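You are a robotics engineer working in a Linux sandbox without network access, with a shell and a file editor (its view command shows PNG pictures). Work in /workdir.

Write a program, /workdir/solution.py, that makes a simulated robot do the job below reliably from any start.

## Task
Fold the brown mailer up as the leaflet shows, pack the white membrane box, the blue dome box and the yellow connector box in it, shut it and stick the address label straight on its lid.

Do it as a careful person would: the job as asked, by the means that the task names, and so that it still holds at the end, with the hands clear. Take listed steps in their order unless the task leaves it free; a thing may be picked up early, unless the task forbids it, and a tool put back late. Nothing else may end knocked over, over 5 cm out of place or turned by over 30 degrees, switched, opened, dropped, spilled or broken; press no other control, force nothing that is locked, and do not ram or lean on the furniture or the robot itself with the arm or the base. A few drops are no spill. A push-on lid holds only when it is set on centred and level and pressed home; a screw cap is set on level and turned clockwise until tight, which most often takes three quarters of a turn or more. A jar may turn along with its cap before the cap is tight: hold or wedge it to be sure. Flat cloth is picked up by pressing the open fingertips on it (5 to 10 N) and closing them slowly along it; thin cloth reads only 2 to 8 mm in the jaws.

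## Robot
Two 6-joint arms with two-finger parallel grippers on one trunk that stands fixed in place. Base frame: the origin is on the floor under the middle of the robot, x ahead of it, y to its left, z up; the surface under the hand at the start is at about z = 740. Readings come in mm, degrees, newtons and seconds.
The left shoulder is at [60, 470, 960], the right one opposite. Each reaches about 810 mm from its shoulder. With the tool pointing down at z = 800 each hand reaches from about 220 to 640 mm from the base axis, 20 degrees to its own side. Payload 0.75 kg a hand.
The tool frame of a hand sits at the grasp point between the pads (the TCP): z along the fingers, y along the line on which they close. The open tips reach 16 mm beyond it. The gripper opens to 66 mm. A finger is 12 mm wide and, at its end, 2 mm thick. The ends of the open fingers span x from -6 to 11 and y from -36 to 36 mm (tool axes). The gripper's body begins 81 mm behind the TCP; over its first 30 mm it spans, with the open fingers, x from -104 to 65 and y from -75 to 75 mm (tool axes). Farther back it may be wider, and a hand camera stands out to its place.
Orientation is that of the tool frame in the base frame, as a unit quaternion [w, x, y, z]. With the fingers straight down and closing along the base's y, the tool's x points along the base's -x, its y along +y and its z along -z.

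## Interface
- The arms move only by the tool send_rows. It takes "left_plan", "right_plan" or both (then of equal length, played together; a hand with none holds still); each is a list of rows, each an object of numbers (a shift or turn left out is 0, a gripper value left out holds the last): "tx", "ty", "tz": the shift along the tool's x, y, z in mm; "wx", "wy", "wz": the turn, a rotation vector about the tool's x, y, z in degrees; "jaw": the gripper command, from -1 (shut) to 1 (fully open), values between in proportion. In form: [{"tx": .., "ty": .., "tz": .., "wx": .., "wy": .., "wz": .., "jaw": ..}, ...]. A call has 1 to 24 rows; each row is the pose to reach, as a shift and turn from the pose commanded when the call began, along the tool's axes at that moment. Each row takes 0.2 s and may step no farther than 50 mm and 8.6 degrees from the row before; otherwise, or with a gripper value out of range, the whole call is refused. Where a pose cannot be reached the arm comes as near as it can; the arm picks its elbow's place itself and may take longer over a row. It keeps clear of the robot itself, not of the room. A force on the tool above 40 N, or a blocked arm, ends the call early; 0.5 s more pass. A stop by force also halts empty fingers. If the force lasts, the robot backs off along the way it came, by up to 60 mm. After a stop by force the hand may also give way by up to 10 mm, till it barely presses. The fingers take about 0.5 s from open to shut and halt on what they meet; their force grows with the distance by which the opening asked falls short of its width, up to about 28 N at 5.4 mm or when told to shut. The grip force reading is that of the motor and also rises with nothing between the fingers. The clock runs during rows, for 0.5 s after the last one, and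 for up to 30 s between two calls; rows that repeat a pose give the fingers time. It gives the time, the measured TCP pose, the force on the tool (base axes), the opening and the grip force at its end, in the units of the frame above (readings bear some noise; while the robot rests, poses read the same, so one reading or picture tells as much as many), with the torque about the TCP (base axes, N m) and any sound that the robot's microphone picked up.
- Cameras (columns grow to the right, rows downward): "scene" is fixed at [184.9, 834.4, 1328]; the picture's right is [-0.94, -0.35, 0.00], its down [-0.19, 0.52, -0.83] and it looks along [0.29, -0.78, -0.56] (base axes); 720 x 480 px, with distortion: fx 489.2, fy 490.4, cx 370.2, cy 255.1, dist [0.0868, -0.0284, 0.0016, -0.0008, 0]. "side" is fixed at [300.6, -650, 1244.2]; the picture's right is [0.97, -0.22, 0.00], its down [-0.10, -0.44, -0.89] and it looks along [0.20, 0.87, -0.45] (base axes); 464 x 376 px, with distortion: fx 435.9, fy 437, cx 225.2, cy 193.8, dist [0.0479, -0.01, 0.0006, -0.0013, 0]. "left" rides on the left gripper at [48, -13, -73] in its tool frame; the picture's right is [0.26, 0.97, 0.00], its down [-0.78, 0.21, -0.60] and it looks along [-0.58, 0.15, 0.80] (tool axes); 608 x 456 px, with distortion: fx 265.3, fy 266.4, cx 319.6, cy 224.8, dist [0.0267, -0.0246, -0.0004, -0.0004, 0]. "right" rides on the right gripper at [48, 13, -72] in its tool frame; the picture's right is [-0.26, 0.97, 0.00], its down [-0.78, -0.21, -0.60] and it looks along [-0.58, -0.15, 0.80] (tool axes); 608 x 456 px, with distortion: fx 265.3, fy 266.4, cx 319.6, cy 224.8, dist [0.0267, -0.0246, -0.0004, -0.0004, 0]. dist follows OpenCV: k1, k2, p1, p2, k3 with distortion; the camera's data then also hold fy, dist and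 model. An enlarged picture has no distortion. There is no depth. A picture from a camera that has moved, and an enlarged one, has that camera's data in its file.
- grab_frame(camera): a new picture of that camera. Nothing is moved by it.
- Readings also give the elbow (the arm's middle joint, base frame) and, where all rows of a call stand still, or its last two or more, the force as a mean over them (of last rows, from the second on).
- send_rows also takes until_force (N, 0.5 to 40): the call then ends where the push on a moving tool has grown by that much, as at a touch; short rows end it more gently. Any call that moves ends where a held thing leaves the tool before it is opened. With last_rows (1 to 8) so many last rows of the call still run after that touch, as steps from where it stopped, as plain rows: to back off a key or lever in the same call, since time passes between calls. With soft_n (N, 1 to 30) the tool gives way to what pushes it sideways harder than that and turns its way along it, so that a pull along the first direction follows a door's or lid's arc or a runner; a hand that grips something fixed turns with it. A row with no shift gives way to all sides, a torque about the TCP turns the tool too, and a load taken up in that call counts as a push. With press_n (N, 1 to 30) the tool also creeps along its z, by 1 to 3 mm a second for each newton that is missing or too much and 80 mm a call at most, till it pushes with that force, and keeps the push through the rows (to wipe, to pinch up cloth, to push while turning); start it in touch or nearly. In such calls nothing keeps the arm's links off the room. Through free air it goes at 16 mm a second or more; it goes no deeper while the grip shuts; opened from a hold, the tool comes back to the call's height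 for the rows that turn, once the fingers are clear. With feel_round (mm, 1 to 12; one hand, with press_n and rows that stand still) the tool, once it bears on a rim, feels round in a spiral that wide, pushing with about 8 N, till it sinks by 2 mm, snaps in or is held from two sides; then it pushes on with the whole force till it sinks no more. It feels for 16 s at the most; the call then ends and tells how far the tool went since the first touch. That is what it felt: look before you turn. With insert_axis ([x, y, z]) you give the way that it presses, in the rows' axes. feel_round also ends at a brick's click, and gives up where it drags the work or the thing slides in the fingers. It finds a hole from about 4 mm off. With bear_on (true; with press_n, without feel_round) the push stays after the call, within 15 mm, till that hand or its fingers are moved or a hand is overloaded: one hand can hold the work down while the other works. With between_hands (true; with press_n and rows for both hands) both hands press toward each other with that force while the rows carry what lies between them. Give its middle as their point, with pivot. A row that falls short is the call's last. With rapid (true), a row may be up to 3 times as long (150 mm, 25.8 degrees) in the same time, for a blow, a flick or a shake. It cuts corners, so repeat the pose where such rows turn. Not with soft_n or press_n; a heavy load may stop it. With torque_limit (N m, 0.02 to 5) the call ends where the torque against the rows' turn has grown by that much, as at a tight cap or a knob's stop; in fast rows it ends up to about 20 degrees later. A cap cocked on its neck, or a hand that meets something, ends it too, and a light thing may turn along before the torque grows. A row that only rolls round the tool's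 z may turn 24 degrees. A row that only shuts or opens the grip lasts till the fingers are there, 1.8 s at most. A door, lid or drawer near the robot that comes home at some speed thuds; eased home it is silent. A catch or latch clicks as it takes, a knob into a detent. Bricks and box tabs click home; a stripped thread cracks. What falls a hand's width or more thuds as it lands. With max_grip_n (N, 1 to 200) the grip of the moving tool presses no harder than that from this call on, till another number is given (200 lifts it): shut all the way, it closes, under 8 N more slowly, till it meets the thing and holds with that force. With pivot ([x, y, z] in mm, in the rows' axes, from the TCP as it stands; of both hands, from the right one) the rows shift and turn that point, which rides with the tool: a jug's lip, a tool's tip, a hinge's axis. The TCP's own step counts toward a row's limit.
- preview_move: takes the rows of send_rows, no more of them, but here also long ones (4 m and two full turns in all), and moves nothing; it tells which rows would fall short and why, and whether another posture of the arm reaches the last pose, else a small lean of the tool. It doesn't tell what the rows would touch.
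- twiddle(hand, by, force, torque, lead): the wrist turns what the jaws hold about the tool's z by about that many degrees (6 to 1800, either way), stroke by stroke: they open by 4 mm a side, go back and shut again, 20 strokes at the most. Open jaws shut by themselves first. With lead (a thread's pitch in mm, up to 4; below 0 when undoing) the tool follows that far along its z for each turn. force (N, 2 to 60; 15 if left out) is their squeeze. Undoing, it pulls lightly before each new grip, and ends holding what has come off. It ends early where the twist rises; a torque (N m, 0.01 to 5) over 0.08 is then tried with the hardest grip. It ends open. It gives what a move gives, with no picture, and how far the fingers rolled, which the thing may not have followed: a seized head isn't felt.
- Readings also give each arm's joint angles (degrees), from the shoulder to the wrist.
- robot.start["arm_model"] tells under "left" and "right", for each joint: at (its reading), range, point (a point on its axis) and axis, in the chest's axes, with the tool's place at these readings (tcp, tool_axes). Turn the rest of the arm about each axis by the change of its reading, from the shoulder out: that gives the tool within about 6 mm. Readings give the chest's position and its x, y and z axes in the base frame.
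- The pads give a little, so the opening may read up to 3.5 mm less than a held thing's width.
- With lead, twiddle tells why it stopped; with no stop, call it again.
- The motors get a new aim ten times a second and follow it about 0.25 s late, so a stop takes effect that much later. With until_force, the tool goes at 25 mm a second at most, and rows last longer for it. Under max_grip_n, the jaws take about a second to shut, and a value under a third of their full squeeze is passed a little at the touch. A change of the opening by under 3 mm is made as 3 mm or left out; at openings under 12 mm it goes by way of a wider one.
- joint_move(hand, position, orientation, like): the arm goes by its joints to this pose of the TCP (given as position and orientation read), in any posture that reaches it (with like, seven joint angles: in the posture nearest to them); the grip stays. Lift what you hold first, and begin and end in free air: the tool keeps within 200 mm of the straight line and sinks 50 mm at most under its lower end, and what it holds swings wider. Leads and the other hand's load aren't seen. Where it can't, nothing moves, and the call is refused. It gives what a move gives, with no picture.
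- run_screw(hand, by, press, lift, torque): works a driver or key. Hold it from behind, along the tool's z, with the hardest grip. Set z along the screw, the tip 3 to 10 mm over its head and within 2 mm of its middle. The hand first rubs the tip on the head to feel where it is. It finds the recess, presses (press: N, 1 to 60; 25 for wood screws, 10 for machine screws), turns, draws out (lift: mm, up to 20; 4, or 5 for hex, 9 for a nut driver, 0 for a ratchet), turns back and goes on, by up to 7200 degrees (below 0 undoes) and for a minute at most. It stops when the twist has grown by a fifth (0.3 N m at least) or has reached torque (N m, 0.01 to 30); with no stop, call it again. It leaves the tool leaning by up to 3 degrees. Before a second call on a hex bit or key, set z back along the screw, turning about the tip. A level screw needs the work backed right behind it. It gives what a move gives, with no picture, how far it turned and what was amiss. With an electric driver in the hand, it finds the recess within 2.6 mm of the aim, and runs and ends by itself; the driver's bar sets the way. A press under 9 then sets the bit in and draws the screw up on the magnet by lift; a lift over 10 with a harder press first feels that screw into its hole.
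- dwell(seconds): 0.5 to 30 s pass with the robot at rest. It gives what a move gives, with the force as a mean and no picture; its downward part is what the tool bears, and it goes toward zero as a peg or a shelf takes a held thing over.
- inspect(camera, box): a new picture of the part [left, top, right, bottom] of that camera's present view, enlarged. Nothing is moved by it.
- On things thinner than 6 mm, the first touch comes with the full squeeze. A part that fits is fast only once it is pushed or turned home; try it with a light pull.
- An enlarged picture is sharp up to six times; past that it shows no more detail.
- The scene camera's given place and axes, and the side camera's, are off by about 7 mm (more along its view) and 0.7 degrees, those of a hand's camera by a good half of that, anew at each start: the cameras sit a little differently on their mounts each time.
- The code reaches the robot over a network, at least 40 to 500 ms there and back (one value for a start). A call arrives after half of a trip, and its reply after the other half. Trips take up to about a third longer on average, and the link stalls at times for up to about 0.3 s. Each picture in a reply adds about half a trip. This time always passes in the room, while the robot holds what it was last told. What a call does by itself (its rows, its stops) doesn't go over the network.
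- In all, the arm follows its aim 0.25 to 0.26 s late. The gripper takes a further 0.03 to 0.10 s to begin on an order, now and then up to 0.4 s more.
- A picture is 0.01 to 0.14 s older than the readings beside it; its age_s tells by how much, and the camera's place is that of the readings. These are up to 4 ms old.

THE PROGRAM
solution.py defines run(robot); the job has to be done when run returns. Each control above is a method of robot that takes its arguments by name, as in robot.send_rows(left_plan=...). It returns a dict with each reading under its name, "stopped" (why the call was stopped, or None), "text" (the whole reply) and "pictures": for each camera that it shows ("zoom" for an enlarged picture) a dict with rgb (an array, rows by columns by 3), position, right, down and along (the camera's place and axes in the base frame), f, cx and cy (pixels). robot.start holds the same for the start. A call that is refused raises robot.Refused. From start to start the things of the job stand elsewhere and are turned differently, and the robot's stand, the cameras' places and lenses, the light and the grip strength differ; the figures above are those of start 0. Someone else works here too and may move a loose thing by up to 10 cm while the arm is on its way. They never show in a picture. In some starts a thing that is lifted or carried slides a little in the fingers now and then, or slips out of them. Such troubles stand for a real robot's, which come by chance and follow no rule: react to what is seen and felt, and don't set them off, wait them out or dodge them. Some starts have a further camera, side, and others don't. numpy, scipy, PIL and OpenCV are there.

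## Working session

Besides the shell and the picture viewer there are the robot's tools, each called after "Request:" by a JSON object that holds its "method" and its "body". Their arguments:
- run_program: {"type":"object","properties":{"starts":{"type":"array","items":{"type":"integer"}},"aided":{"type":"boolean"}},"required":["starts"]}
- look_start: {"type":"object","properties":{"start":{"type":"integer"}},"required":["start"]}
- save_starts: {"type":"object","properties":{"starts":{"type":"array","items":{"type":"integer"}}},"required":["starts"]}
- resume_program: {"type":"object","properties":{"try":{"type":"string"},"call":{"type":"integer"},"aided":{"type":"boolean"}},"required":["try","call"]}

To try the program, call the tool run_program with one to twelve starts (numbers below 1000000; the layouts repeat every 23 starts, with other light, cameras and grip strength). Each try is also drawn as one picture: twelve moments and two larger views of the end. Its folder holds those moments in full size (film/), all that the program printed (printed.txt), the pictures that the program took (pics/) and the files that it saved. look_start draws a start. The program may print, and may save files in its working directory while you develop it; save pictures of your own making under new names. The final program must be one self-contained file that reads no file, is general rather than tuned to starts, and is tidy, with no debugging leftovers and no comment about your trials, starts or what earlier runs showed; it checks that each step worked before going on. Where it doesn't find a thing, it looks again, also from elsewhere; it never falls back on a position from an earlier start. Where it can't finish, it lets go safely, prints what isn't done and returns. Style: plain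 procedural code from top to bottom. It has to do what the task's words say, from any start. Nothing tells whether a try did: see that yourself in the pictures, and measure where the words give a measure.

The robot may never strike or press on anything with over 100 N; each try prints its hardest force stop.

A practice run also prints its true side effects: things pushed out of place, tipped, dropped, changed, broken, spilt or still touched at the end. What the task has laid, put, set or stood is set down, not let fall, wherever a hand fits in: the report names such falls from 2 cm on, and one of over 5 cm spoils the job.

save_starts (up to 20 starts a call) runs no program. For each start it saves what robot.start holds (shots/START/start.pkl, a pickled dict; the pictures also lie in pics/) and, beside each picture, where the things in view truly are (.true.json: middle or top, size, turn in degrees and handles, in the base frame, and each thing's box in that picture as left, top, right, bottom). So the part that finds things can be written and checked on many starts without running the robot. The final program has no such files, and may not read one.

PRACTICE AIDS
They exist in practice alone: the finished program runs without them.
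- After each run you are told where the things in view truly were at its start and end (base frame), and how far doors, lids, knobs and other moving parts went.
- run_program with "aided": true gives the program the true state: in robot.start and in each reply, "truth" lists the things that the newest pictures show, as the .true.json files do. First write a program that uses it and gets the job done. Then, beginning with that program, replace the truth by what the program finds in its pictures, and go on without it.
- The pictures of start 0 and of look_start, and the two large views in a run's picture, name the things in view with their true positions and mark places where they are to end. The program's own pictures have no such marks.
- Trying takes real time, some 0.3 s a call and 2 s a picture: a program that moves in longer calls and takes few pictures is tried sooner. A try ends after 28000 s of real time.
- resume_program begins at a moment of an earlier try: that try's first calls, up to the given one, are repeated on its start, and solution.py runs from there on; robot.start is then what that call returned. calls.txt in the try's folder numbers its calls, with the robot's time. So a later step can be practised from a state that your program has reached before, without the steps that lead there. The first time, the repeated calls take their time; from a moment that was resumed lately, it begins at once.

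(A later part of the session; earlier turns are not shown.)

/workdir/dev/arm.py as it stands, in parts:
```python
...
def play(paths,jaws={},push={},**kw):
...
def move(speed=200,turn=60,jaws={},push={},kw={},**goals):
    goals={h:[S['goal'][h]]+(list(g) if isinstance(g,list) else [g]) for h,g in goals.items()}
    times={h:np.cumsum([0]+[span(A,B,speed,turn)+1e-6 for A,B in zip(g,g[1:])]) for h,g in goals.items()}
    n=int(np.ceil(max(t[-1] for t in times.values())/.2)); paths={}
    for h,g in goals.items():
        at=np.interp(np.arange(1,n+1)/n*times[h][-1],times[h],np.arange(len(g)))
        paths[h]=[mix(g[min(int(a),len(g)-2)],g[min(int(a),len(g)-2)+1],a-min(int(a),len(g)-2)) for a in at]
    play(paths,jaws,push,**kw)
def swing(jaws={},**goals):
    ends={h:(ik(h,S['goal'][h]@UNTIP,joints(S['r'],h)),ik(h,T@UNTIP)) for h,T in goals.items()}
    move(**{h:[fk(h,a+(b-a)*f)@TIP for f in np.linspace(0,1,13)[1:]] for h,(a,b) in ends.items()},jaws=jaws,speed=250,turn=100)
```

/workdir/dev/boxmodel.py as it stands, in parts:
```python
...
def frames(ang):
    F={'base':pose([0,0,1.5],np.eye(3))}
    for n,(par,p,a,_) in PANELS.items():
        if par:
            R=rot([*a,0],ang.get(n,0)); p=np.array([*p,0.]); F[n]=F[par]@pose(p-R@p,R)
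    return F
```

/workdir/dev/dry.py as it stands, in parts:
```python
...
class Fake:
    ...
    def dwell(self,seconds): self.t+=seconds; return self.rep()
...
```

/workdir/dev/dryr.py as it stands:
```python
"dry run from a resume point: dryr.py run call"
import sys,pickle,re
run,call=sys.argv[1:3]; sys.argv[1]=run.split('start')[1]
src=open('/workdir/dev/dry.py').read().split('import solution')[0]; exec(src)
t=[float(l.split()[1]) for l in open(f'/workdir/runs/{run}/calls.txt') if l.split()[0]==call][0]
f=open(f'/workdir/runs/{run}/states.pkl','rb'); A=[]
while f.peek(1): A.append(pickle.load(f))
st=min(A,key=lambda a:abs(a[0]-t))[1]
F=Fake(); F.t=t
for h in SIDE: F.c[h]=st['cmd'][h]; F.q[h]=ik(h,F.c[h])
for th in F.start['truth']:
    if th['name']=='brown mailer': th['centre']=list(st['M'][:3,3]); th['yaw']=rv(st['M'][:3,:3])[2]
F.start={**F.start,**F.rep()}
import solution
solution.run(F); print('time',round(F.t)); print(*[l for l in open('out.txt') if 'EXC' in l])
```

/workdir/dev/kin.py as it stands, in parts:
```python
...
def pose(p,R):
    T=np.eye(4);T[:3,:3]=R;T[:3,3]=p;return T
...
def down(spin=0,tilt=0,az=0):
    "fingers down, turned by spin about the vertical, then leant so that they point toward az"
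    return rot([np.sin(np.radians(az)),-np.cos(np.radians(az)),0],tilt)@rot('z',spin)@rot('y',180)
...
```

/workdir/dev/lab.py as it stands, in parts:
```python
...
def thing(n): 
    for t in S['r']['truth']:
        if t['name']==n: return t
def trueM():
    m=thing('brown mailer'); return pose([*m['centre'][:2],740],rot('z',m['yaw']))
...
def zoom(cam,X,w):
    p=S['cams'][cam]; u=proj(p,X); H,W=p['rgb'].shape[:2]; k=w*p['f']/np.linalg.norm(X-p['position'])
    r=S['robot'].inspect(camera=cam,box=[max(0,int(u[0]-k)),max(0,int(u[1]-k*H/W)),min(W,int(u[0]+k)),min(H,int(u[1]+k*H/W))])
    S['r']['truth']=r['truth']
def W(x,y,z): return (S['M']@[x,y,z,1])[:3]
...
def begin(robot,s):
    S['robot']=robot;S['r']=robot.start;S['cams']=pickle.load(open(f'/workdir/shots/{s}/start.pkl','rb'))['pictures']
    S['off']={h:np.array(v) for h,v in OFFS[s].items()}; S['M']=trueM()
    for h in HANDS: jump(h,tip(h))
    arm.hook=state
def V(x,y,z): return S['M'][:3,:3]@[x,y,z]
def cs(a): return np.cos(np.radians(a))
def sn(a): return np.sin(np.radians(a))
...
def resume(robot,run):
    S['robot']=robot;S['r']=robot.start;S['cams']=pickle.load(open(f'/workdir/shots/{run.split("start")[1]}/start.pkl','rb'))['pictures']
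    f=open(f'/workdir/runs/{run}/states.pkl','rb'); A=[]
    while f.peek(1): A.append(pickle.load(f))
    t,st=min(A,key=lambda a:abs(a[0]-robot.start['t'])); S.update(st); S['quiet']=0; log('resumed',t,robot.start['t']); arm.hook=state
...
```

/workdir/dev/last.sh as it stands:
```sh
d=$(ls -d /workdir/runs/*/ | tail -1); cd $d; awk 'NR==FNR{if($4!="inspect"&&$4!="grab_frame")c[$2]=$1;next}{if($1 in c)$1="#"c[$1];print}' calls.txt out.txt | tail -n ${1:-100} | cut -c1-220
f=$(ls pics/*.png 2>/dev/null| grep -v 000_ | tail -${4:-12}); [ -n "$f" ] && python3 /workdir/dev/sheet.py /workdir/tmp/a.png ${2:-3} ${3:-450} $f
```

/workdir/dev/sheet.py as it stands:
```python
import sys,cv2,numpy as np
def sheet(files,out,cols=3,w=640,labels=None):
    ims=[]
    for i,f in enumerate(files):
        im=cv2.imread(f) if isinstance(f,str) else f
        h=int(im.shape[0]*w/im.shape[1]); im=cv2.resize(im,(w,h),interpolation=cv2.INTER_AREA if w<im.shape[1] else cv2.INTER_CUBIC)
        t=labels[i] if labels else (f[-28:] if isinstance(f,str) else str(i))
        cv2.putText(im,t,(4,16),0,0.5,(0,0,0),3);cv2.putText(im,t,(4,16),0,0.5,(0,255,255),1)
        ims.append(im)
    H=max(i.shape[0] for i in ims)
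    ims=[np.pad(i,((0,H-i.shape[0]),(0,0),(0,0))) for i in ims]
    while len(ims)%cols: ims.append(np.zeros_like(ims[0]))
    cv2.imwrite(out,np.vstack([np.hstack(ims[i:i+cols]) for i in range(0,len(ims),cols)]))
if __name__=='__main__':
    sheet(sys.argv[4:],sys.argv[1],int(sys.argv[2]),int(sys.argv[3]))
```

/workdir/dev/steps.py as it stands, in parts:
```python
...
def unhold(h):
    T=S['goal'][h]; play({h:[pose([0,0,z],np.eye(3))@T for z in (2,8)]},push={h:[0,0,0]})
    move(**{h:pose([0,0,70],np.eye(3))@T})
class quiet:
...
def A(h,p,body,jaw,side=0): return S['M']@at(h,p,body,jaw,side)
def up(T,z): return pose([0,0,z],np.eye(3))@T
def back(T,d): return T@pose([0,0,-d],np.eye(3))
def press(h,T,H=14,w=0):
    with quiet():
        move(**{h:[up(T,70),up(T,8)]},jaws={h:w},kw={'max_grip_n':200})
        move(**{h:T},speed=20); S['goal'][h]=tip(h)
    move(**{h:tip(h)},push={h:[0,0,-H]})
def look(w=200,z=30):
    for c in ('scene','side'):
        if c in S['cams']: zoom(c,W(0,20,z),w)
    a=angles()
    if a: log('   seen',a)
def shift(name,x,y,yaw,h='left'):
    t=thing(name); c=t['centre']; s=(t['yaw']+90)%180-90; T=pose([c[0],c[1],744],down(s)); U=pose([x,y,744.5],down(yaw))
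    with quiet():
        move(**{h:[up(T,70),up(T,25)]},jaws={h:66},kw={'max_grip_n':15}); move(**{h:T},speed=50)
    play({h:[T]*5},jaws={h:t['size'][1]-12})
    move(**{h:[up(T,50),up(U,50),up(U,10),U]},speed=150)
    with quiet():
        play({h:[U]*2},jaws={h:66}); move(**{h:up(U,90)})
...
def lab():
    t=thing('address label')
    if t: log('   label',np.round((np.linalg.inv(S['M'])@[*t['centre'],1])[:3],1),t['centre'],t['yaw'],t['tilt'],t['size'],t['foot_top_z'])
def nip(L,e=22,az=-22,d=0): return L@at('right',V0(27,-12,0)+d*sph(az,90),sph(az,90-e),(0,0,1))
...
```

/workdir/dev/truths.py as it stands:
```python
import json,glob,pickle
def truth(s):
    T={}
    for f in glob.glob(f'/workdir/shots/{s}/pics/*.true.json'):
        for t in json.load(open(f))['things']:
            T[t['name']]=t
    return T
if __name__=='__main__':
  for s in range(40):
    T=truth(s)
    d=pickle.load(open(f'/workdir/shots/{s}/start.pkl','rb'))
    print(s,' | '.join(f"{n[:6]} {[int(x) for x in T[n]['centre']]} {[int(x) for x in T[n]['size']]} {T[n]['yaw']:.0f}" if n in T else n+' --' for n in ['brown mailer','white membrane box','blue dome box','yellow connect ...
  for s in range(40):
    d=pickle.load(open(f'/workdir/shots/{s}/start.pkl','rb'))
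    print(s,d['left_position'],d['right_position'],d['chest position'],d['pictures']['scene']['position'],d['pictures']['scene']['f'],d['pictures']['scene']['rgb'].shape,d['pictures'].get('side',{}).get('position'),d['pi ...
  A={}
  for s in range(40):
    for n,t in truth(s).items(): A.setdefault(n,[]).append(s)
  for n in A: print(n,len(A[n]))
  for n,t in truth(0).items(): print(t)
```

View /workdir/tmp/a.png

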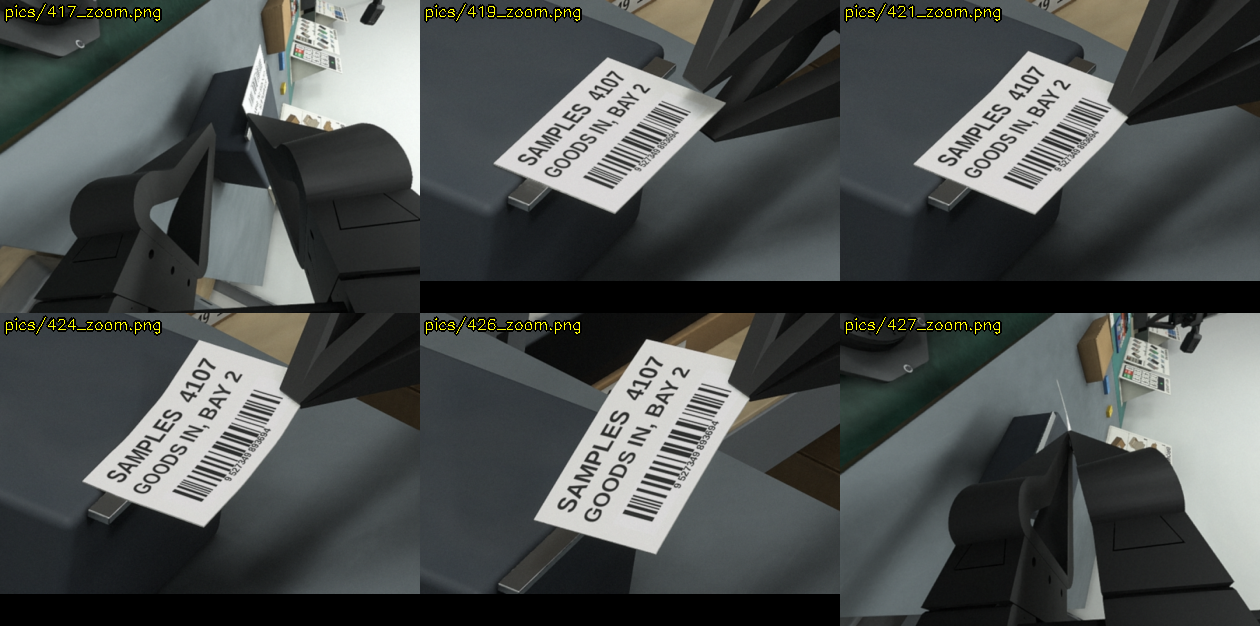

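```bash
cd /workdir
cat > solution.py <<'E'
import sys
sys.path.insert(0,'/workdir/dev')
from steps import *
@safe
def run(robot):
    resume(robot,'070_start12')
    N=lambda x,z,d=0:nip(S['M']@pose([22+x,0,52+z],np.eye(3)),d=d); see=lambda:(zoom('scene',W(25,0,55),75),lab())
    move(right=[up(S['goal']['right'],30),N(-7,110),N(-7,45)]); see()
    move(right=[N(-7,32),N(-3,20),N(0,5)],speed=20); see()
    U=lambda x,y:A('left',(-22-x,y,52),(0,0,1),(-1,0,0))
    press('left',U(-18,0),7,20); lab()
    move(right=N(0,9),jaws={'right':12},speed=10); see()
    move(right=N(0,9,25),speed=20); see()
    move(right=N(0,60,90)); unhold('left'); see()
    for y in (0,14,-14):
        with quiet():
            press('left',U(0,y),7,0); T=S['goal']['left']; play({'left':[T]*8},jaws={'left':66}); unhold('left')
    see()
E
python3 dev/dryr.py 070_start12 361
```

```text
line | [11] | hands f-1-f+1 6
line | [11] | hands f-1-f+1 5
time 552
```

Request:
{"method": "resume_program", "body": {"try": "070_start12", "call": 361, "aided": true}}

```text
start 12: the program ran to its end; ended at 552 s after 34 calls; force stops 0; side effects: none; picture: runs/071_start12/film.png
truly, at the start (base frame, mm): brown mailer middle [395.0, 18.0, 741.0], turned -88.0 degrees; white membrane box middle [310.0, 208.0, 748.0], turned -102.0 degrees; brown mailer inside top [399.0, 18.0, 743.0], turned -88.0 degrees; blue dome box middle [494.0, 276.0, 748.0], turned -14.0 degrees; yellow connector box middle [623.0, 177.0, 748.0], turned -95.0 degrees; address label middle [299.0, -358.0, 815.0], turned -80.0 degrees; brown mailer right front ear middle [328.0, -95.0, 741.0], turned to -0.0 degrees (shut 90.0, open 0.0); brown mailer right outer wall middle [400.0, -100.0, 741.0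], turned to -0.0 degrees (shut 90.0, open 0.0); brown mailer right wall top middle [401.0, -128.0, 741.0], turned to 0.0 degrees (shut 90.0, open 0.0); brown mailer right inner wall middle [402.0, -155.0, 741.0], turned to 0.0 degrees (shut 90.0, open 0.0); brown mailer front wall middle [322.0, 15.0, 741.0], turned to 0.0 degrees (shut 90.0, open 0.0); brown mailer right back ear middle [471.0, -90.0, 741.0], turned to 0.0 degrees (shut 90.0, open 0.0); brown mailer back wall middle [468.0, 21.0, 741.0], turned to -0.0 degrees (shut 90.0, open 0.0); brown mailer left inner wall middle [388.0, 191.0, 741.0], turned to 0.0 degrees (shut 90.0, open 0.0); brown mailer left wall top middle [389.0, 164.0, 741.0], turned to 0.0 degrees (shut 90.0, open 0.0); brown mailer right lid wing middle [544.0, -76.0, 741.0], turned to 0.0 degrees (shut 90.0, open 0.0)
truly, at the end (base frame, mm): brown mailer middle [353.0, 133.0, 741.0], turned -86.0 degrees; white membrane box middle [329.0, 422.0, 748.0], turned -180.0 degrees; brown mailer inside top [357.0, 134.0, 743.0], turned -86.0 degrees; blue dome box middle [515.0, 199.0, 748.0], turned -10.0 degrees; yellow connector box middle [623.0, 177.0, 748.0], turned -95.0 degrees; address label middle [360.0, 108.0, 790.0], turned -86.0 degrees; brown mailer right wall top middle [359.0, 43.0, 791.0], turned to 89.8 degrees (shut 90.0, open 0.0); brown mailer lid middle [353.0, 133.0, 788.0], turned to 91.3 degrees (shut 90.0, open 0.0); brown mailer right lid wing middle [359.0, 52.0, 771.0], turned to 90.8 degrees (shut 90.0, open 0.0); brown mailer right inner wall middle [359.0, 47.0, 767.0], turned to 89.4 degrees (shut 90.0, open 0.0); brown mailer right outer wall middle [359.0, 40.0, 766.0], turned to 89.4 degrees (shut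 90.0, open 0.0); brown mailer right front ear middle [331.0, 42.0, 765.0], turned to 89.4 degrees (shut 90.0, open 0.0); brown mailer tuck flap middle [307.0, 130.0, 765.0], turned to 88.2 degrees (shut 90.0, open 0.0); brown mailer front wall middle [304.0, 130.0, 766.0], turned to 89.2 degrees (shut 90.0, open 0.0); brown mailer back wall middle [401.0, 137.0, 766.0], turned to 91.4 degrees (shut 90.0, open 0.0); brown mailer left wall top middle [347.0, 223.0, 791.0], turned to 84.4 degrees (shut 90.0, open 0.0)
truly, parts that move: brown mailer right front ear turns from 90 (shut) to 0 (open) degrees: -0 at the start, -0 to 89.4 on the way, 89.4 at the end; brown mailer right outer wall turns from 90 (shut) to 0 (open) degrees: -0 at the start, -0 to 89.5 on the way, 89.4 at the end; brown mailer right wall top turns from 90 (shut) to 0 (open) degrees: 0 at the start, 0 to 89.8 on the way, 89.8 at the end; brown mailer right inner wall turns from 90 (shut) to 0 (open) degrees: 0 at the start, 0 to 95.8 on the way, 89.4 at the end; brown mailer front wall turns from 90 (shut) to 0 (open) degrees: 0 at the start, 0 to 89.2 on the way, 89.2 at the end; brown mailer right back ear turns from 90 (shut) to 0 (open) degrees: 0 at the start, 0 to 0 on the way, 0 at the end; brown mailer back wall turns from 90 (shut) to 0 (open) degrees: -0 at the start, -0 to 91.4 on the way, 91.4 at the end; brown mailer left inner wall turns from 90 (shut) to 0 (open) degrees: 0 at the start, 0 to 94.7 on the way, 94.7 at the end
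```

```bash
cd /workdir; bash dev/last.sh 60 3 420 6
```

```text
resumed 513.6 513.6
#362 8 r42,-11,94 e0,1,-3 w0/20 F2 None riw=96
   label [23.3  7.2 79.0] [365.0, 79.0, 819.0] -86.0 31 [76.0, 44.0, 0.0] [797.0, 840.0]
#364 9 r50,-13,56 e1,-1,-1 w0/20 F3 356,101,741,-87,0
   label [26.2  5.1 56.0] [363.0, 76.0, 796.0] -87.0 2 [76.0, 44.0, 0.0] [790.0, 802.0]
#368 11 l2,0,51 e0,0,-0 w20/0 F14 357,101,741,-87,0
   label [26.2  5.1 55.0] [363.0, 76.0, 795.0] -87.0 3 [76.0, 44.0, 0.0] [789.0, 801.0]
#369 12 r52,-13,54 e1,-1,-1 w12/0 F-2 riw=93 rwt=86
   label [26.2  5.1 54.0] [363.0, 76.0, 794.0] -87.0 3 [76.0, 44.0, 0.0] [789.0, 799.0]
#371 13 r75,-22,53 e1,-0,-2 w12/0 F-3
   label [27.2  5.1 51.0] [363.0, 75.0, 791.0] -87.0 3 [76.0, 44.0, 0.0] [789.0, 793.0]
#373 14 r135,-47,105 e1,-0,-1 w12/0 F-2
#374 14 l3,-1,55 e1,-1,-4 w20/0 F-3
#375 14 l3,-1,116 e0,-1,-5 w20/0 F-2
   label [27.2  5.1 51.0] [363.0, 75.0, 791.0] -87.0 3 [76.0, 44.0, 0.0] [789.0, 793.0]
#379 17 l23,1,50 e0,0,-0 w0/15 F18
#380 17 l28,-2,51 e6,-3,0 w65/0 F12 354,124,741,-87,0
#381 17 l22,1,54 e-1,-0,-4 w66/0 F-2 354,126,741,-87,0
#382 17 l21,2,116 e-2,1,-5 w66/0 F-2
#385 17 l22,15,51 e0,0,-0 w0/16 F14 354,125,741,-87,0
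#386 17 l22,15,52 e0,-0,-0 w65/0 F15 353,132,741,-87,0 riw=90 rwt=89
#387 17 l20,14,56 e-2,-1,-4 w66/0 F-2
#388 17 l22,15,121 e0,-0,-1 w66/0 F-3
#391 17 l21,-14,49 e0,0,-1 w0/15 F16
#392 17 l21,-13,50 e-0,1,-0 w64/0 F14 353,133,741,-86,0
#393 17 l19,-14,55 e-1,0,-3 w66/0 F-2
#394 17 l21,-15,118 e1,-1,-2 w66/0 F-3
   label [-5.9  3.2 50.0] [360.0, 108.0, 790.0] -86.0 3 [76.0, 44.0, 0.0] [789.0, 792.0]
```

View /workdir/tmp/a.png

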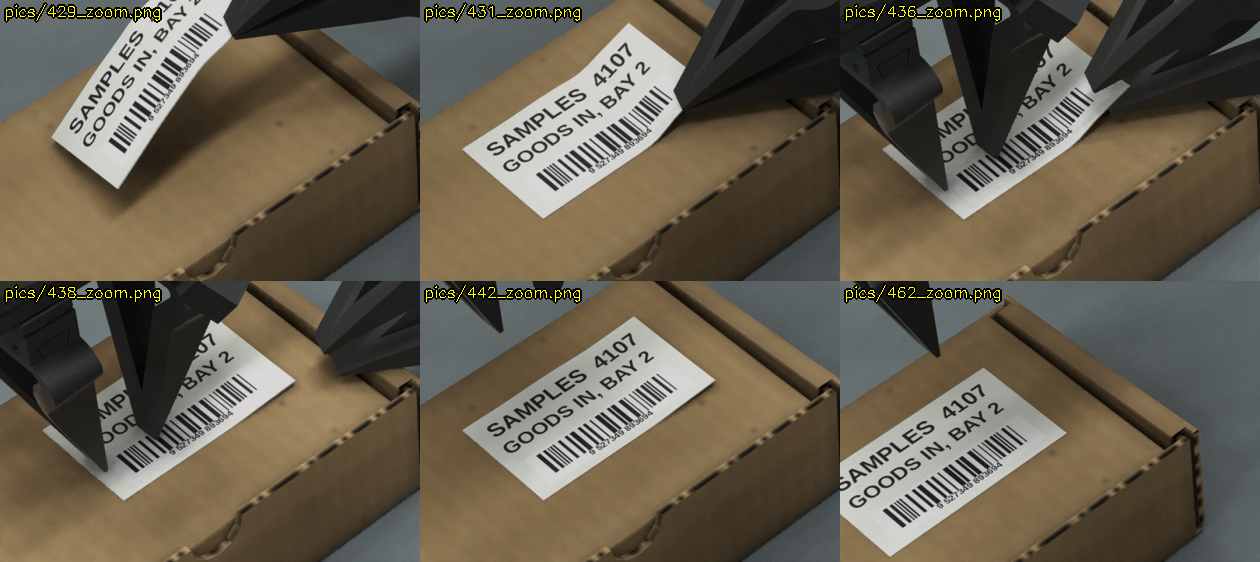

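```bash
cd /workdir; for r in 025 042 044; do echo "=== $r"; tail -n +4 runs/${r}_start12/solution.py; done
```

```text
=== 025
@safe
def run(robot):
    resume(robot,'021_start12'); h='right'
    shift('white membrane box',330,420,0)
    F=lambda a,off=0,M=None:G(h,'front',{'front':a},50,-75,-80,off=off,M=M)
    T=F(45,-10); away=pose(V(0,-28,0),np.eye(3))@T
    move(right=[up(away,50),away],jaws={h:26},kw={'max_grip_n':200})
    move(right=T,speed=50); hzoom(h)
    play({h:[F(45,-10),F(45,-8),F(45,-4),F(45,0),F(45,0)]},jaws={h:0}); hzoom(h)
    M0=S['M']; M1=pose([360,20,740],rot('z',-80))
    for part in ((55,65,75),(90,100,110),(120,130)):
        move(right=[F(a,0,mix(M0,pose([345,0,740],rot('z',-90)),min(1,(a-45)/65))) for a in part],turn=40)
    S['M']=M1; look()
    move(right=F(95),turn=40)
    move(right=F(65),turn=40)
    look()
=== 042
@safe
def run(robot):
    resume(robot,'028_start12'); h='right'
    F=lambda a,M=None,u=3:G(h,'front',{'front':a},40+u*.27,-48.5-u,-75,M=M)
    def rest(a,t=1):
        with quiet(): move(right=F(a),turn=40)
        move(right=F(a),jaws={h:50},push={h:[0,0,0]}); dwell(t); S['M']=trueM()
        with quiet(): move(right=F(a)); move(right=F(a),jaws={h:0},push={h:[0,0,-3]})
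    S['M']=pose([335,-40,740],rot('z',-90)); move(right=F(140),turn=40); dwell(30); rest(82)
    for k in range(3):
        with quiet(): move(right=F(60),turn=80)
        move(right=F(140),turn=80)
    rest(82)
    rest(82,15)
=== 044
@safe
def run(robot):
    resume(robot,'030_start12'); h='right'; g='left'; ang=S['ang']; M=S['M']
    def K(a,w,e=4,x=62,z=0):
        return up(M@frames({'back':min(a,137),'lid':max(0,a-137)})['lid']@at('left',(x,148,-1.5),(cs(20)*cs(e),sn(20)*cs(e),sn(e)),(0,0,-1),w/2),z)
    N=lambda a,f=2:V(0,-f*sn(a),f*cs(a))
    ang['back']=137; move(left=K(144,3,-3),turn=25,push={g:N(137,4)}); look(260); dwell(8); ang['back']=80
    move(left=[K(a,3,0) for a in (125,110,95,82)],turn=50,push={g:[0,0,0]})
    move(left=K(82,30,0),jaws={g:30}); move(left=back(K(82,30,0),80)); look(200)
```

```bash
cd /workdir; for r in 025 042 044; do echo "=== $r"; cut -c1-130 runs/${r}_start12/out.txt | tail -42; done
```

```text
=== 025
resumed 78.2 78.2
7  l-190,-92,3 e-1,-1,-1 w55/13 F0  fw=30 liw=20 riw=20
7  l-403,-89,4 e-1,-4,-1 w55/13 F1  lfe=1
10  r49,-107,59 e-1,8,56 w33/0 F7   right hand out of reach, approached as far as the arm can: row 5 (row 5: the arm would meet th
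EXC  RuntimeError('stop')
=== 042
resumed 111.4 111.4
113.3 12  r39,-38,3 e-1,7,1 w2/20 F5 339,-36,742,-89,0 fw=135 lfe=-1
144.1 12 dwell r39,-39,3 e-2,6,1 w2/20 F7 339,-36,741,-89,0 lfe=-4 rfe=-4
147.5 10  r42,-48,5 e1,0,1 w50/0 F1 335,-40,742,-90,0 fw=81 lfe=-1 rfe=-1
149.0 10 dwell r42,-49,5 e2,0,0 w50/0 F2  
152.2 14  r43,-45,5 e2,6,2 w2/20 F2 339,-42,744,-91,1 fw=66 right hand out of reach, approached as far as the arm can: row 2 (row 
EXC  RuntimeError('stop')
=== 044
resumed 145.0 145.0
146.2 10  l-60,-35,60 e2,-6,-4 w3/16 F7  l=8 rbe=-4
154.9 10 dwell l-60,-37,57 e2,-8,-6 w3/15 F5  l=6 rbe=-10
157.0 11  l-61,61,98 e1,-2,-2 w2/14 F3 361,28,742,-89,0 bw=76 l=3 rbe=-1
158.2 12  l-62,50,99 e0,1,-3 w30/0 F-3  l=1
159.4 12  l-138,52,126 e-0,-0,-3 w30/0 F-3  
```

```bash
cd /workdir; for r in 021 024 027 030 046 060; do echo "=== $r"; tail -n +4 runs/${r}_start12/solution.py; done
```

```text
=== 021
@safe
def run(robot):
    begin(robot,12); a=S['ang']={}
    move(left=P(-170,0,120,90),right=P(250,0,150,90))
    lift('left',-149,22,180,46,-1,15,38); a['left inner']=25
    move(left=P(-250,0,150,90),right=P(170,0,120,90))
    lift('right',149,-22,0,46,1,15,38); a['right inner']=25
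    lift('right',100,48.5,90,46.5,1,0); a['back']=28
    lift('right',50,-48.5,-90,49,-1,22); a['front']=28
    zoom('scene',W(0,0,20),200)
    R=lambda y,z,t,w:Q(50,y,z,90,t,w,1,15)
    G=lambda a,w=0,r=20:R(-48.5-r*cs(a),1.5+r*sn(a),90-a,w)
    move(right=[R(-106,50,20,66),R(-104,7,36,66)],kw={'max_grip_n':200})
    move(right=[R(-80,6,38,66),G(52,69)],speed=50)
    move(right=G(52),jaws={'right':0},speed=30)
    for t in (70,90,112): move(right=[G(t-10),G(t)],turn=30,push={'right':[0,0,-3]})
    zoom('scene',W(0,-50,20),130)
    move(right=[G(100),G(88)],turn=30,push={'right':[0,0,0]})
    move(right=G(88),jaws={'right':40})
    move(right=G(88,0,80)); a['front']=90
    zoom('scene',W(0,0,20),200)
=== 024
def lift(h,x,y,az,r,flip,lean,top=36,N=15,Pz=21,Fi=1):
    d=min(62-r,16); x-=d*cs(az); y-=d*sn(az); w=d+r+4
    A=lambda z,t,w:Q(x,y,z+5*abs(sn(lean)),az,t,w,flip,lean)
    for k in range(2):
        S['quiet']=1
        move(**{h:[A(70,-3,w),A(12,-3,w)]},jaws={h:w},kw={'max_grip_n':N})
        move(**{h:A(2,-3,w)},speed=25)
        play({h:[A(2,-3,w)]*2},push={h:[0,0,-Pz]})
        S['quiet']=0
        play({h:[A(2,-3,w-3)]*2},jaws={h:r-10},push={h:V(-Fi*cs(az),-Fi*sn(az),-Pz)})
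        for t in (1,5,9,13,17,22,28,top):
            move(**{h:A(2+2*sn(t),t,d*cs(t)+np.sqrt(r*r-(d*sn(t))**2))},turn=12)
            if t==5: hzoom(h)
            ok=S['r'][h+'_gripper_width']>r-6 or 'right_grip_force' not in S['r']
            if not ok: break
        S['quiet']=1
        play({h:[A(4,t,w-8),A(9,t,w-8)]},jaws={h:66},push={h:[0,0,0]}); S['quiet']=0
        move(**{h:[A(35,t,66),A(80,0,66)]})
        S['M']=trueM()
        if ok: break
@safe
def run(robot):
    begin(robot,12); a=S['ang']={}
    move(left=P(-250,0,150,90),right=P(150,0,150,90))
    lift('right',97,48.5,90,46.5,1,0)
    lift('right',50,-48.5,-90,49,-1,15)
=== 027
@safe
def run(robot):
    resume(robot,'025_start12'); h='right'
    B=lambda z,t,w,d=10:Q(40,-48.5+d,z+1.3,-90,t,w,-1,15)
    move(right=[B(70,-3,62),B(12,-3,62)],jaws={h:62},kw={'max_grip_n':14})
    move(right=B(2,-3,62),speed=25)
    play({h:[B(2,-3,62)]*2},push={h:[0,0,-18]})
    for t,w in ((-3,48),(-3,38),(-3,26),(0,16)):
        move(right=B(2,t,w),jaws={h:w},speed=10)
    hzoom(h)
    F=lambda a,M=None,u=3:G(h,'front',{'front':a},40+u*.27,-48.5-u,-75,M=M)
    move(right=F(90),jaws={h:0},push={h:[0,0,-5]},speed=10,kw={'max_grip_n':200})
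    M0=S['M']; M1=pose([375,20,740],rot('z',-80))
    for part in ((100,110),(120,130)):
        move(right=[F(a,mix(M0,pose([345,0,740],rot('z',-90)),(a-90)/40)) for a in part],turn=40)
    S['M']=M1; look()
    move(right=F(95),turn=40)
    move(right=F(65),turn=40)
    look()
=== 030
@safe
def run(robot):
    resume(robot,'029_start12'); h='right'; ang=S['ang']={'front':69,'left inner':20,'right inner':20}
    M=S['M']
    def K(a,w,e=4,x=62,z=0):
        return up(M@frames({'back':a})['back']@at('left',(x,148,-1.5),(cs(20)*cs(e),sn(20)*cs(e),sn(e)),(0,0,-1),w/2),z)
    N=lambda a,f=2:V(0,-f*sn(a),f*cs(a))
    B=lambda z:A(h,(0,3,z),(.25,-.3,1),(0,-1,0))
    move(right=[B(80),B(25)],jaws={h:0})
    move(right=B(3),left=K(25,56),push={h:[0,0,-6],'left':N(25)},speed=20); S['goal'][h]=tip(h)
    move(right=tip(h),push={h:[0,0,-15]})
    for a in (45,60): ang['back']=a+6; move(left=[K(a-10,20),K(a,12)],jaws={'left':12},turn=25,push={'left':N(a)})
    move(left=K(60,3,0),jaws={'left':0},speed=8); ang['back']=50
    move(left=K(50,3,0),push={'left':[0,0,0]})
    move(right=B(10),push={h:[0,0,0]},speed=20); move(right=B(70))
    M=S['M']=pose([365,30,740],rot('z',-90)); move(left=K(50,3,0))
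    press(h,A(h,(132,-10,3),(.62,0,1),(0,-1,0)))
    for a in (70,90,105,118,130): ang['back']=a+6; move(left=K(a,3,0),turn=25,push={'left':N(a)})
    look(260); ang['back']=70
    move(left=[K(a,3,0) for a in (115,100,85,70)],turn=50,push={'left':[0,0,0]})
    move(left=K(70,3,0),jaws={'left':40}); move(left=back(K(70,3,0),80)); unhold(h); look(200)
=== 046
@safe
def run(robot):
    resume(robot,'044_start12'); h='right'; g='left'; ang=S['ang']; S['M']=trueM(); ang['back']=77
    H=A(h,(60,18,3),(.45,-.2,1),(1,0,0))
    with quiet(): unhold(h); swing(right=A(h,(170,0,110),(.45,-.2,1),(1,0,0)))
    press(h,H,20)
    def Fw(a,off=-3): return A(g,(frames({'front':a})['front']@[45,-88,off,1])[:3],(.4,-.1,1),(1,0,0))
    swing(left=A(g,(170,-40,110),(.4,-.1,1),(1,0,0)),jaws={g:0}); move(left=[up(Fw(68,-20),60),Fw(68,-20)])
    move(left=[Fw(80),Fw(100),Fw(120),Fw(138)],speed=60,push={g:V(0,2.5,-3)})
    for a in (150,160): move(left=Fw(a),speed=30,push={g:V(0,1.5,-4)})
    dwell(3)
    move(left=[Fw(140),Fw(120),Fw(100),Fw(75,-10),up(Fw(75,-10),60)],push={g:[0,0,0]},speed=80); ang['front']=80; S['M']=trueM()
=== 060
@safe
def run(robot):
    resume(robot,'059_start12'); h='right'; g='left'; S['M']=trueM()
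    U=lambda p:A(g,p,(.3,-.1,1),(1,0,0))
    K=lambda a,r,o=7:U((65,48.5+r*cs(a)+o*sn(a),1.5+r*sn(a)-o*cs(a)))
    move(right=tip(h),push={h:[0,0,-3]})
    with quiet():
        unhold(g); move(left=[U((120,0,200)),U((120,110,205)),U((65,110,200)),K(72,170)])
    move(left=K(84,172),speed=80)
    for a in (86,88,90,93): move(left=K(a,172),speed=80)
    for w in (14,0): move(right=fork(h,(96,22),(84,22))[0],jaws={h:w},speed=20); dwell(.5)
    T=S['goal'][h]=tip(h)
    for F,z in ((24,-4),(28,-10)):
        play({h:[up(T,z)]*3},jaws={h:0},push={h:[0,0,-F]})
    T=tip(h)
    play({h:[T]*3},jaws={h:0},push={h:[0,0,0]})
    move(right=T,jaws={h:60},speed=20); dwell(1)
```

```bash
cd /workdir; for r in 021 027 030 046 060; do echo "=== $r"; cut -c1-125 runs/${r}_start12/out.txt | head -22; done
```

```text
=== 021
7  l-171,-0,117 e-1,-0,-3 w66/0 F2 r252,-1,148 e2,-1,-2 w66/0 F-0 395,18,741,-88,0 
8  l-169,22,11 e-2,-0,-0 w66/0 F1  
8  l-170,21,3 e-3,-1,2 w66/0 F16  
8  l-170,21,3 e-4,-1,1 w66/0 F30 395,18,742,-88,0 
8  l-171,21,3 e-5,-1,1 w64/9 F34 395,19,742,-88,0 lwt=1
8  l-134,25,5 e2,4,-1 w54/10 F31 396,15,742,-89,0 liw=50 lwt=1
8  l-132,22,7 e-1,-0,-0 w66/0 F-2  liw=20 lwt=1
8  l-169,23,81 e-1,1,-1 w66/0 F-1  liw=20 lwt=1
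9  l-251,2,151 e-1,2,1 w66/0 F-3 r170,-0,119 e-0,-0,-1 w66/0 F-1  liw=20 lwt=1
10  r167,-20,12 e0,2,0 w66/0 F1  liw=20 lwt=1
10  r167,-21,2 e1,1,1 w66/0 F8  liw=20 lwt=1
10  r168,-21,2 e1,1,0 w66/0 F22 396,14,742,-89,0 liw=20
10  r169,-21,2 e4,1,-0 w61/9 F32 396,11,742,-89,0 liw=20 rwt=1
10  r134,-18,4 e-2,4,-2 w54/9 F28 396,15,742,-87,0 liw=20 lwt=1 riw=49 rwt=2
10  r131,-24,6 e-0,-1,-1 w66/0 F-3 396,17,742,-87,0 liw=20 lwt=1 riw=20 rwt=1
10  r169,-22,80 e1,-0,-2 w66/0 F-0  liw=20 lwt=1 riw=20 rwt=1
11  r102,63,7 e2,-4,-4 w66/0 F2  liw=20 riw=20 rwt=1
11  r99,67,2 e-1,0,2 w66/0 F2  riw=20 rwt=1
11  r99,68,0 e-1,1,-0 w65/0 F30  riw=20 rwt=1
11  r101,66,1 e1,1,0 w57/8 F15 395,15,741,-87,0 riw=20 rwt=1
11  r103,37,3 e3,-5,-7 w36/0 F13 396,14,742,-89,0 liw=20 rbe=1 riw=20 rwt=1
11  r103,30,4 e3,-0,-2 w66/0 F-2 392,14,741,-90,0 liw=20 rbe=1 riw=20 rwt=1
=== 027
resumed 88.1 88.1
8  r42,-72,9 e2,-3,-3 w63/0 F1  
9  r39,-70,2 e-1,-0,-0 w63/0 F4  
10  r39,-70,1 e-1,-0,-0 w62/0 F10 391,15,741,-96,0 
12  r41,-68,1 e1,-6,-1 w48/0 F22 387,15,741,-96,0 
12  r41,-64,2 e1,-7,-1 w39/3 F23  fw=40
12  r41,-58,2 e1,-7,-1 w27/4 F23  fw=57
12  r40,-53,3 e0,-7,-1 w18/3 F22  fw=72
15  r42,-49,3 e1,-0,-1 w2/20 F2 387,14,741,-95,0 fw=87
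18  r52,-59,3 e1,6,-1 w3/19 F5 372,8,741,-91,0 fw=104
18  r60,-73,3 e1,10,0 w2/20 F7 355,2,742,-89,1 fw=122
19 look r50,-75,3 e3,10,0 w2/20 F7  
20  r42,-51,4 e1,-2,-1 w2/20 F3 371,22,742,-80,0 fw=94
21  r42,-52,3 e1,-2,-0 w2/21 F3 372,21,741,-80,0 fw=65
22 look r42,-52,3 e1,-2,-0 w2/21 F3  
=== 030
resumed 123.0 123.0
12  r1,2,25 e1,-1,0 w0/16 F0  
13  r0,3,4 e0,-0,1 w0/15 F10 l-63,138,39 e-1,-1,-4 w56/1 F-6 367,29,743,-74,1 bw=17 l=8
14  r2,2,3 e2,-1,-1 w0/16 F15 366,28,741,-74,0 bw=19
15  l-62,117,68 e0,-3,-2 w13/1 F-6  bw=40
15  l-62,98,83 e-0,-1,-3 w13/1 F-4  bw=54
16  l-61,96,86 e1,-4,-1 w2/14 F0  bw=58 l=3
17  l-61,110,75 e1,-3,-2 w2/14 F2  bw=47
18  r0,1,7 e0,-2,-3 w0/16 F-2 365,29,743,-74,2 bw=42 l=5
18  r0,0,69 e0,-3,-1 w0/16 F-3  
19  l-62,111,76 e0,-2,-1 w2/14 F2 362,27,745,-89,3 bw=39
20  r130,-10,5 e0,0,-0 w0/15 F26 361,28,743,-89,1 bw=43
21  l-61,81,91 e1,-3,-4 w2/14 F-5 361,28,742,-89,0 bw=63 l=7 rwt=1
21  l-61,47,98 e1,-1,-3 w2/14 F-2  rlw=1
21  l-61,21,96 e1,-1,-1 w2/14 F0 361,28,741,-89,0 
21  l-60,-3,88 e2,-4,-1 w2/14 F5  
21  l-60,-21,75 e2,-5,-2 w2/14 F8  l=4
22 look l-60,-21,75 e2,-5,-2 w2/14 F8  
23  l-60,81,93 e2,-3,-2 w2/14 F1 361,28,743,-89,1 bw=65
24  l-62,102,88 e0,1,-0 w40/0 F2 361,28,742,-89,0 bw=61 l=1
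24  l-138,112,110 e-1,1,-4 w40/0 F-3  
24  r130,-11,10 e1,-1,-3 w0/16 F-2 360,27,742,-89,0 
=== 046
resumed 159.4 159.5
166.5 9  r59,18,3 e1,-0,-1 w0/16 F18 360,27,741,-89,0 bw=79
169.9 11  l-170,-39,110 e0,1,-0 w0/16 F-1  
171.4 11  l-46,-82,30 e-1,0,-1 w0/16 F1  
173.2 12  l-44,-26,30 e1,-5,-1 w0/16 F7 361,27,741,-89,0 fw=137 lfe=-4 rfe=-4
174.4 13  l-44,-22,25 e1,-6,2 w0/16 F16 361,26,741,-90,0 fw=144 lfe=-20 rfe=-20
175.3 13  l-43,-18,22 e2,-6,4 w0/16 F22 362,26,741,-90,0 fw=150 lfe=-37 rfe=-37
178.9 14 dwell l-43,-15,17 e2,-3,-0 w0/16 F10  fw=158 lfe=-70 rfe=-70
181.1 15  l-44,-67,96 e1,1,-1 w0/15 F-2  fw=90 lfe=-36 rfe=-36
=== 060
resumed 275.7 275.7
276.5 9  r83,-5,27 e0,-0,-0 w21/2 F0  
281.9 12  l-66,77,179 e-1,4,8 w0/15 F0 362,27,744,-86,1 riw=87
282.7 13  l-67,73,180 e-2,5,7 w0/16 F0 361,27,743,-85,1 
283.4 13  l-66,65,181 e-1,4,7 w0/16 F1 360,26,742,-85,0 bw=80
284.2 13  l-66,60,181 e-1,4,8 w0/16 F1 359,26,741,-85,0 bw=82
284.9 13  l-65,50,182 e0,3,9 w0/16 F-0 359,27,741,-84,0 bw=85
286.1 14  r86,-7,28 e-4,1,6 w12/3 F0 360,26,742,-86,0 bw=87 riw=101 rwt=72
287.1 14 dwell r86,-7,28 e-4,1,6 w12/3 F1  
288.4 14  r87,-7,27 e-3,1,5 w8/20 F4 362,26,741,-87,0 riw=111 row=90 rwt=69
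289.4 14 dwell r87,-7,27 e-3,1,5 w8/20 F5  
290.6 17  r87,-6,27 e0,0,3 w9/20 F23 362,26,742,-87,0 riw=105 rwt=75
291.7 17  r90,-10,14 e3,-3,-4 w8/20 F22 362,23,742,-88,0 bw=88 riw=99 rwt=82 heard: click
292.9 19  r90,-11,9 e1,-1,-4 w8/20 F-2  
294.1 20  r89,-8,19 e-1,2,6 w60/0 F-2 362,23,741,-88,0 
295.7 20 dwell r89,-8,20 e-1,2,6 w60/0 F-2  
```

```bash
cd /workdir
cat >> dev/steps.py <<'E'
EDGE={'right inner':(149,0,0,46,-1),'left inner':(-149,0,180,46,1),'front':(-30,-48.5,-90,49,-1),'tuck':(-30,191,90,41.6,1)}
def astride(n,d,z,t,w):
    x,y,az,r,s=EDGE[n]
    return S['M']@pose([x,y,0],rot('z',az))@at('right',(-d,0,z),(-sn(t),0,cs(t)),(s*cs(t),0,s*sn(t)),-s*w/2)
def real(): return 'right_grip_force' in S['r']
def relook():
    if real() and thing('brown mailer'): S['M']=trueM()
def prise(n,h='left',top=42):
    r=EDGE[n][3]; d=min(62-r,14); w=66; K=lambda z,t,w:astride(n,d,z,t,w); inward=-V(cs(EDGE[n][2]),sn(EDGE[n][2]),0); good=0
    for k in range(6):
        with quiet():
            move(**{h:[K(70,-3,w),K(12,-3,w)]},jaws={h:w},kw={'max_grip_n':11},turn=100)
            move(**{h:K(2,-3,w)},speed=25)
            play({h:[K(2,-3,w)]*2},push={h:[0,0,-20]})
            play({h:[K(2,-3,(w+d+r)/2),K(2,-3,d+r-2*good)]},jaws={h:r-12},push={h:inward+[0,0,-20]})
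        move(**{h:[K(2+2*sn(t),t,d*cs(t)+np.sqrt(r*r-(d*sn(t))**2)-4*good) for t in (top/3,top*2/3,top)]},turn=35)
        good+=S['r'][h+'_gripper_width']>r-8 or not real()
        if good==2: dwell(2)
        with quiet(): play({h:[K(4,top,d+r-4),K(9,top,d+r-4)]},jaws={h:66},push={h:[0,0,0]})
        move(**{h:[K(35,top,66),K(70,0,66)]}); relook()
        if good==2: S['ang'][n]=38; break
def take(n,h='left'):
    K=lambda z,t,w:astride(n,10,z,t,w)
    with quiet():
        move(**{h:[K(70,-3,64),K(12,-3,64)]},jaws={h:64},kw={'max_grip_n':12},turn=100); move(**{h:K(2,-3,64)},speed=25); play({h:[K(2,-3,64)]*2},push={h:[0,0,-16]})
    move(**{h:[K(2,3,40),K(2,3,16)]},jaws={h:16},speed=10)
    move(**{h:astride(n,0,6,0,0)},jaws={h:0},push={h:[0,0,-2]},speed=8,kw={'max_grip_n':200}); S['ang'][n]=88
def walls():
    h,g=HANDS; ang=S['ang']
    take('front'); F=lambda a:astride('front',0,6,a-90,0)
    move(left=F(125),turn=40); dwell(1)
    with quiet(): move(left=F(72),turn=60,push={h:[0,0,0]}); play({h:[F(72)]*2},jaws={h:30})
    move(left=back(F(72),75)); ang['front']=68; relook()
    take('tuck'); relook()
    press(g,A(g,(55,-25,3),(.45,-.2,1),(1,0,0)),14)
    def K(a): return S['M']@frames({'back':a,'tuck':np.interp(a,[0,90,150],[90,8,-8])})['tuck']@at(h,(30,196,0),(0,1,0),(0,0,1))
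    for part in ((10,25),(40,55,70),(85,102)): a=part[-1]; ang.update(back=a,tuck=max(90-a,0)); move(left=[K(a) for a in part],speed=70,push={h:V(0,-1.3*sn(a)+cs(a),1.3*cs(a)+sn(a))})
    with quiet():
        play({h:[K(102)]*2},push={h:V(0,-.5,-3)}); unhold(g); move(right=A(g,(200,0,110),(.45,0,1),(1,0,0)))
    for part in ((115,128),(140,149)): ang['back']=part[-1]; move(left=[K(a) for a in part],speed=70,push={h:[0,0,-3]})
    B=lambda a,o=-2:A(g,(frames({'back':a})['back']@[35,86,o,1])[:3],(.42,0,1),(-1,0,0))
    with quiet():
        swing(right=A(g,(150,40,130),(.42,0,1),(-1,0,0))); move(right=[up(B(135),60),up(B(135),5)])
    for a,f in ((142,10),(155,18),(168,14)): move(right=B(a),speed=15,push={g:[0,0,-f]})
    dwell(4); look(170); ang['back']=137
    with quiet():
        move(right=[B(150),B(135),up(B(135),10)],speed=40,push={g:[0,0,0]}); move(right=[up(B(135),60),A(g,(200,0,130),(.42,0,1),(-1,0,0))])
    ang['back']=95; move(left=[K(a) for a in (135,120,108,96)],speed=100,push={h:[0,0,0]})
    with quiet(): play({h:[K(96)]*2},jaws={h:40})
    move(left=back(K(96),60)); relook()
    with quiet():
        swing(left=A(h,(150,-40,200),(.4,-.1,1),(1,0,0)),right=A(g,(150,-40,130),(.45,-.2,1),(1,0,0)),jaws={h:0})
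    press(g,A(g,(60,14,3),(.45,-.45,1),(1,0,0)),18)
    F=lambda a,o=-3:A(h,(frames({'front':a})['front']@[45,-87,o,1])[:3],(.4,-.05-.4*np.clip((a-100)/50,0,1),1),(1,0,0))
    with quiet(): move(left=[up(F(60,-20),60),F(60,-20)])
    move(left=[F(a) for a in (80,100,120,138)],speed=60,push={h:V(0,2.5,-3)})
    for a,f in ((152,14),(168,12)): move(left=F(a),speed=15,push={h:V(0,1.5,-f)})
    dwell(4); look(170)
    move(left=[F(140),F(120),F(100),F(85,-10),up(F(85,-10),60)],push={h:[0,0,0]},speed=80); ang['front']=95; unhold(g); relook()
PIVOT=pose([0,37,0],np.eye(3))
def drag(M,h='left',s=-1):
    H=lambda M:M@at('right',(s*118,0,3),(0,0,1),(0,1,0)); P0,P1=S['M']@PIVOT,M@PIVOT
    press(h,H(S['M']),10,66)
    move(**{h:[H(mix(P0,P1,f)@np.linalg.inv(PIVOT)) for f in np.linspace(0,1,9)[1:]]},speed=70,turn=30); S['M']=M; unhold(h); relook()
E
cat > solution.py <<'E'
import sys
sys.path.insert(0,'/workdir/dev')
from steps import *
@safe
def run(robot):
    begin(robot,12); S['ang']={}
    move(right=pose([350,-150,900],down(90,20,90)))
    shift('white membrane box',320,430,0); shift('blue dome box',450,430,0)
    drag(pose([350,120,740],rot('z',-60))); drag(pose([345,140,740],rot('z',-90)))
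    for n in ('left inner','right inner','tuck','front'): prise(n)
    walls(); look()
E
python3 dev/dry.py 12; grep EXC tmp/out.txt
```

```text
line | [10] | left joint-[60.0 63.0 41.0 -2.0 78.0 61.0] 13
line | [10] | left joint-[60.0 64.0 41.0 -2.0 77.0 61.0] 11
line | [10] | left joint-[60.0 64.0 43.0 -2.0 76.0 61.0] 13
line | [10] | left joint-[59.0 57.0 55.0  2.0 65.0 58.0] 26
line | [10] | left joint-[60.0 55.0 45.0  0.0 79.0 60.0] 29
line | [10] | left joint-[60.0 63.0 43.0 -2.0 76.0 61.0] 14
line | [10] | left joint-[59.0 57.0 56.0  2.0 65.0 58.0] 26
line | [10] | left joint-[ 31.0  65.0  37.0   2.0  80.0 -59.0] 9
line | [10] | left joint-[ 31.0  66.0  37.0   2.0  79.0 -59.0] 7
line | [10] | left joint-[ 31.0  65.0  41.0   2.0  78.0 -59.0] 11
line | [10] | left joint-[ 33.0  58.0  54.0  -2.0  66.0 -57.0] 24
line | [10] | left joint-[ 32.0  57.0  42.0   0.0  81.0 -58.0] 26
line | [10] | left joint-[ 31.0  64.0  41.0   2.0  77.0 -59.0] 11
line | [10] | left joint-[ 33.0  58.0  54.0  -2.0  66.0 -57.0] 25
line | [11] | left joint-[ 31.0  67.0  35.0   2.0  81.0 -59.0] 7
line | [11] | left joint-[ 31.0  67.0  35.0   2.0  80.0 -59.0] 5
line | [11] | left joint-[ 31.0  68.0  35.0   2.0  80.0 -59.0] 5
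line | [11] | left joint-[ 31.0  66.0  39.0   1.0  78.0 -59.0] 9
line | [11] | left joint-[ 33.0  58.0  54.0   0.0  69.0 -57.0] 25
line | [11] | left rail-tuck -1 | left joint-[ 33.0  56.0  55.0  -0.0  69.0 -57.0] 28
line | [11] | right cam-right wing 6
line | [11] | right cam-right wing 4
line | [11] | left rail-platform -18
line | [11] | right joint-[58.0 62.0 43.0 14.0 57.0 52.0] 17
line | [11] | right joint-[58.0 62.0 45.0 15.0 55.0 51.0] 16
line | [11] | right joint-[58.0 62.0 45.0 15.0 54.0 51.0] 16
line | [11] | right joint-[58.0 62.0 47.0 15.0 52.0 51.0] 16
line | [11] | right cam-lid 7 | right joint-[58.0 62.0 45.0 14.0 55.0 51.0] 16
line | [11] | left rail-platform 7
line | [11] | left joint-[  24.0  -17.0  131.0   22.0   53.0 -168.0] 14
line | [11] | right cam-right wing -1
line | [11] | left joint-[  48.0   16.0  137.0   55.0   15.0 -185.0] -19
line | [11] | left d405-platform 7 | left joint-[  47.0   18.0  135.0  161.0    2.0 -297.0] -244
line | [11] | left d405-platform -2 | left joint-[  49.0   20.0  136.0  208.0    8.0 -344.0] -338
line | [11] | left joint-[  49.0   21.0  136.0  205.0    9.0 -341.0] -331
line | [11] | left joint-[  45.0   17.0  134.0   46.0    9.0 -182.0] -14
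time 205
```

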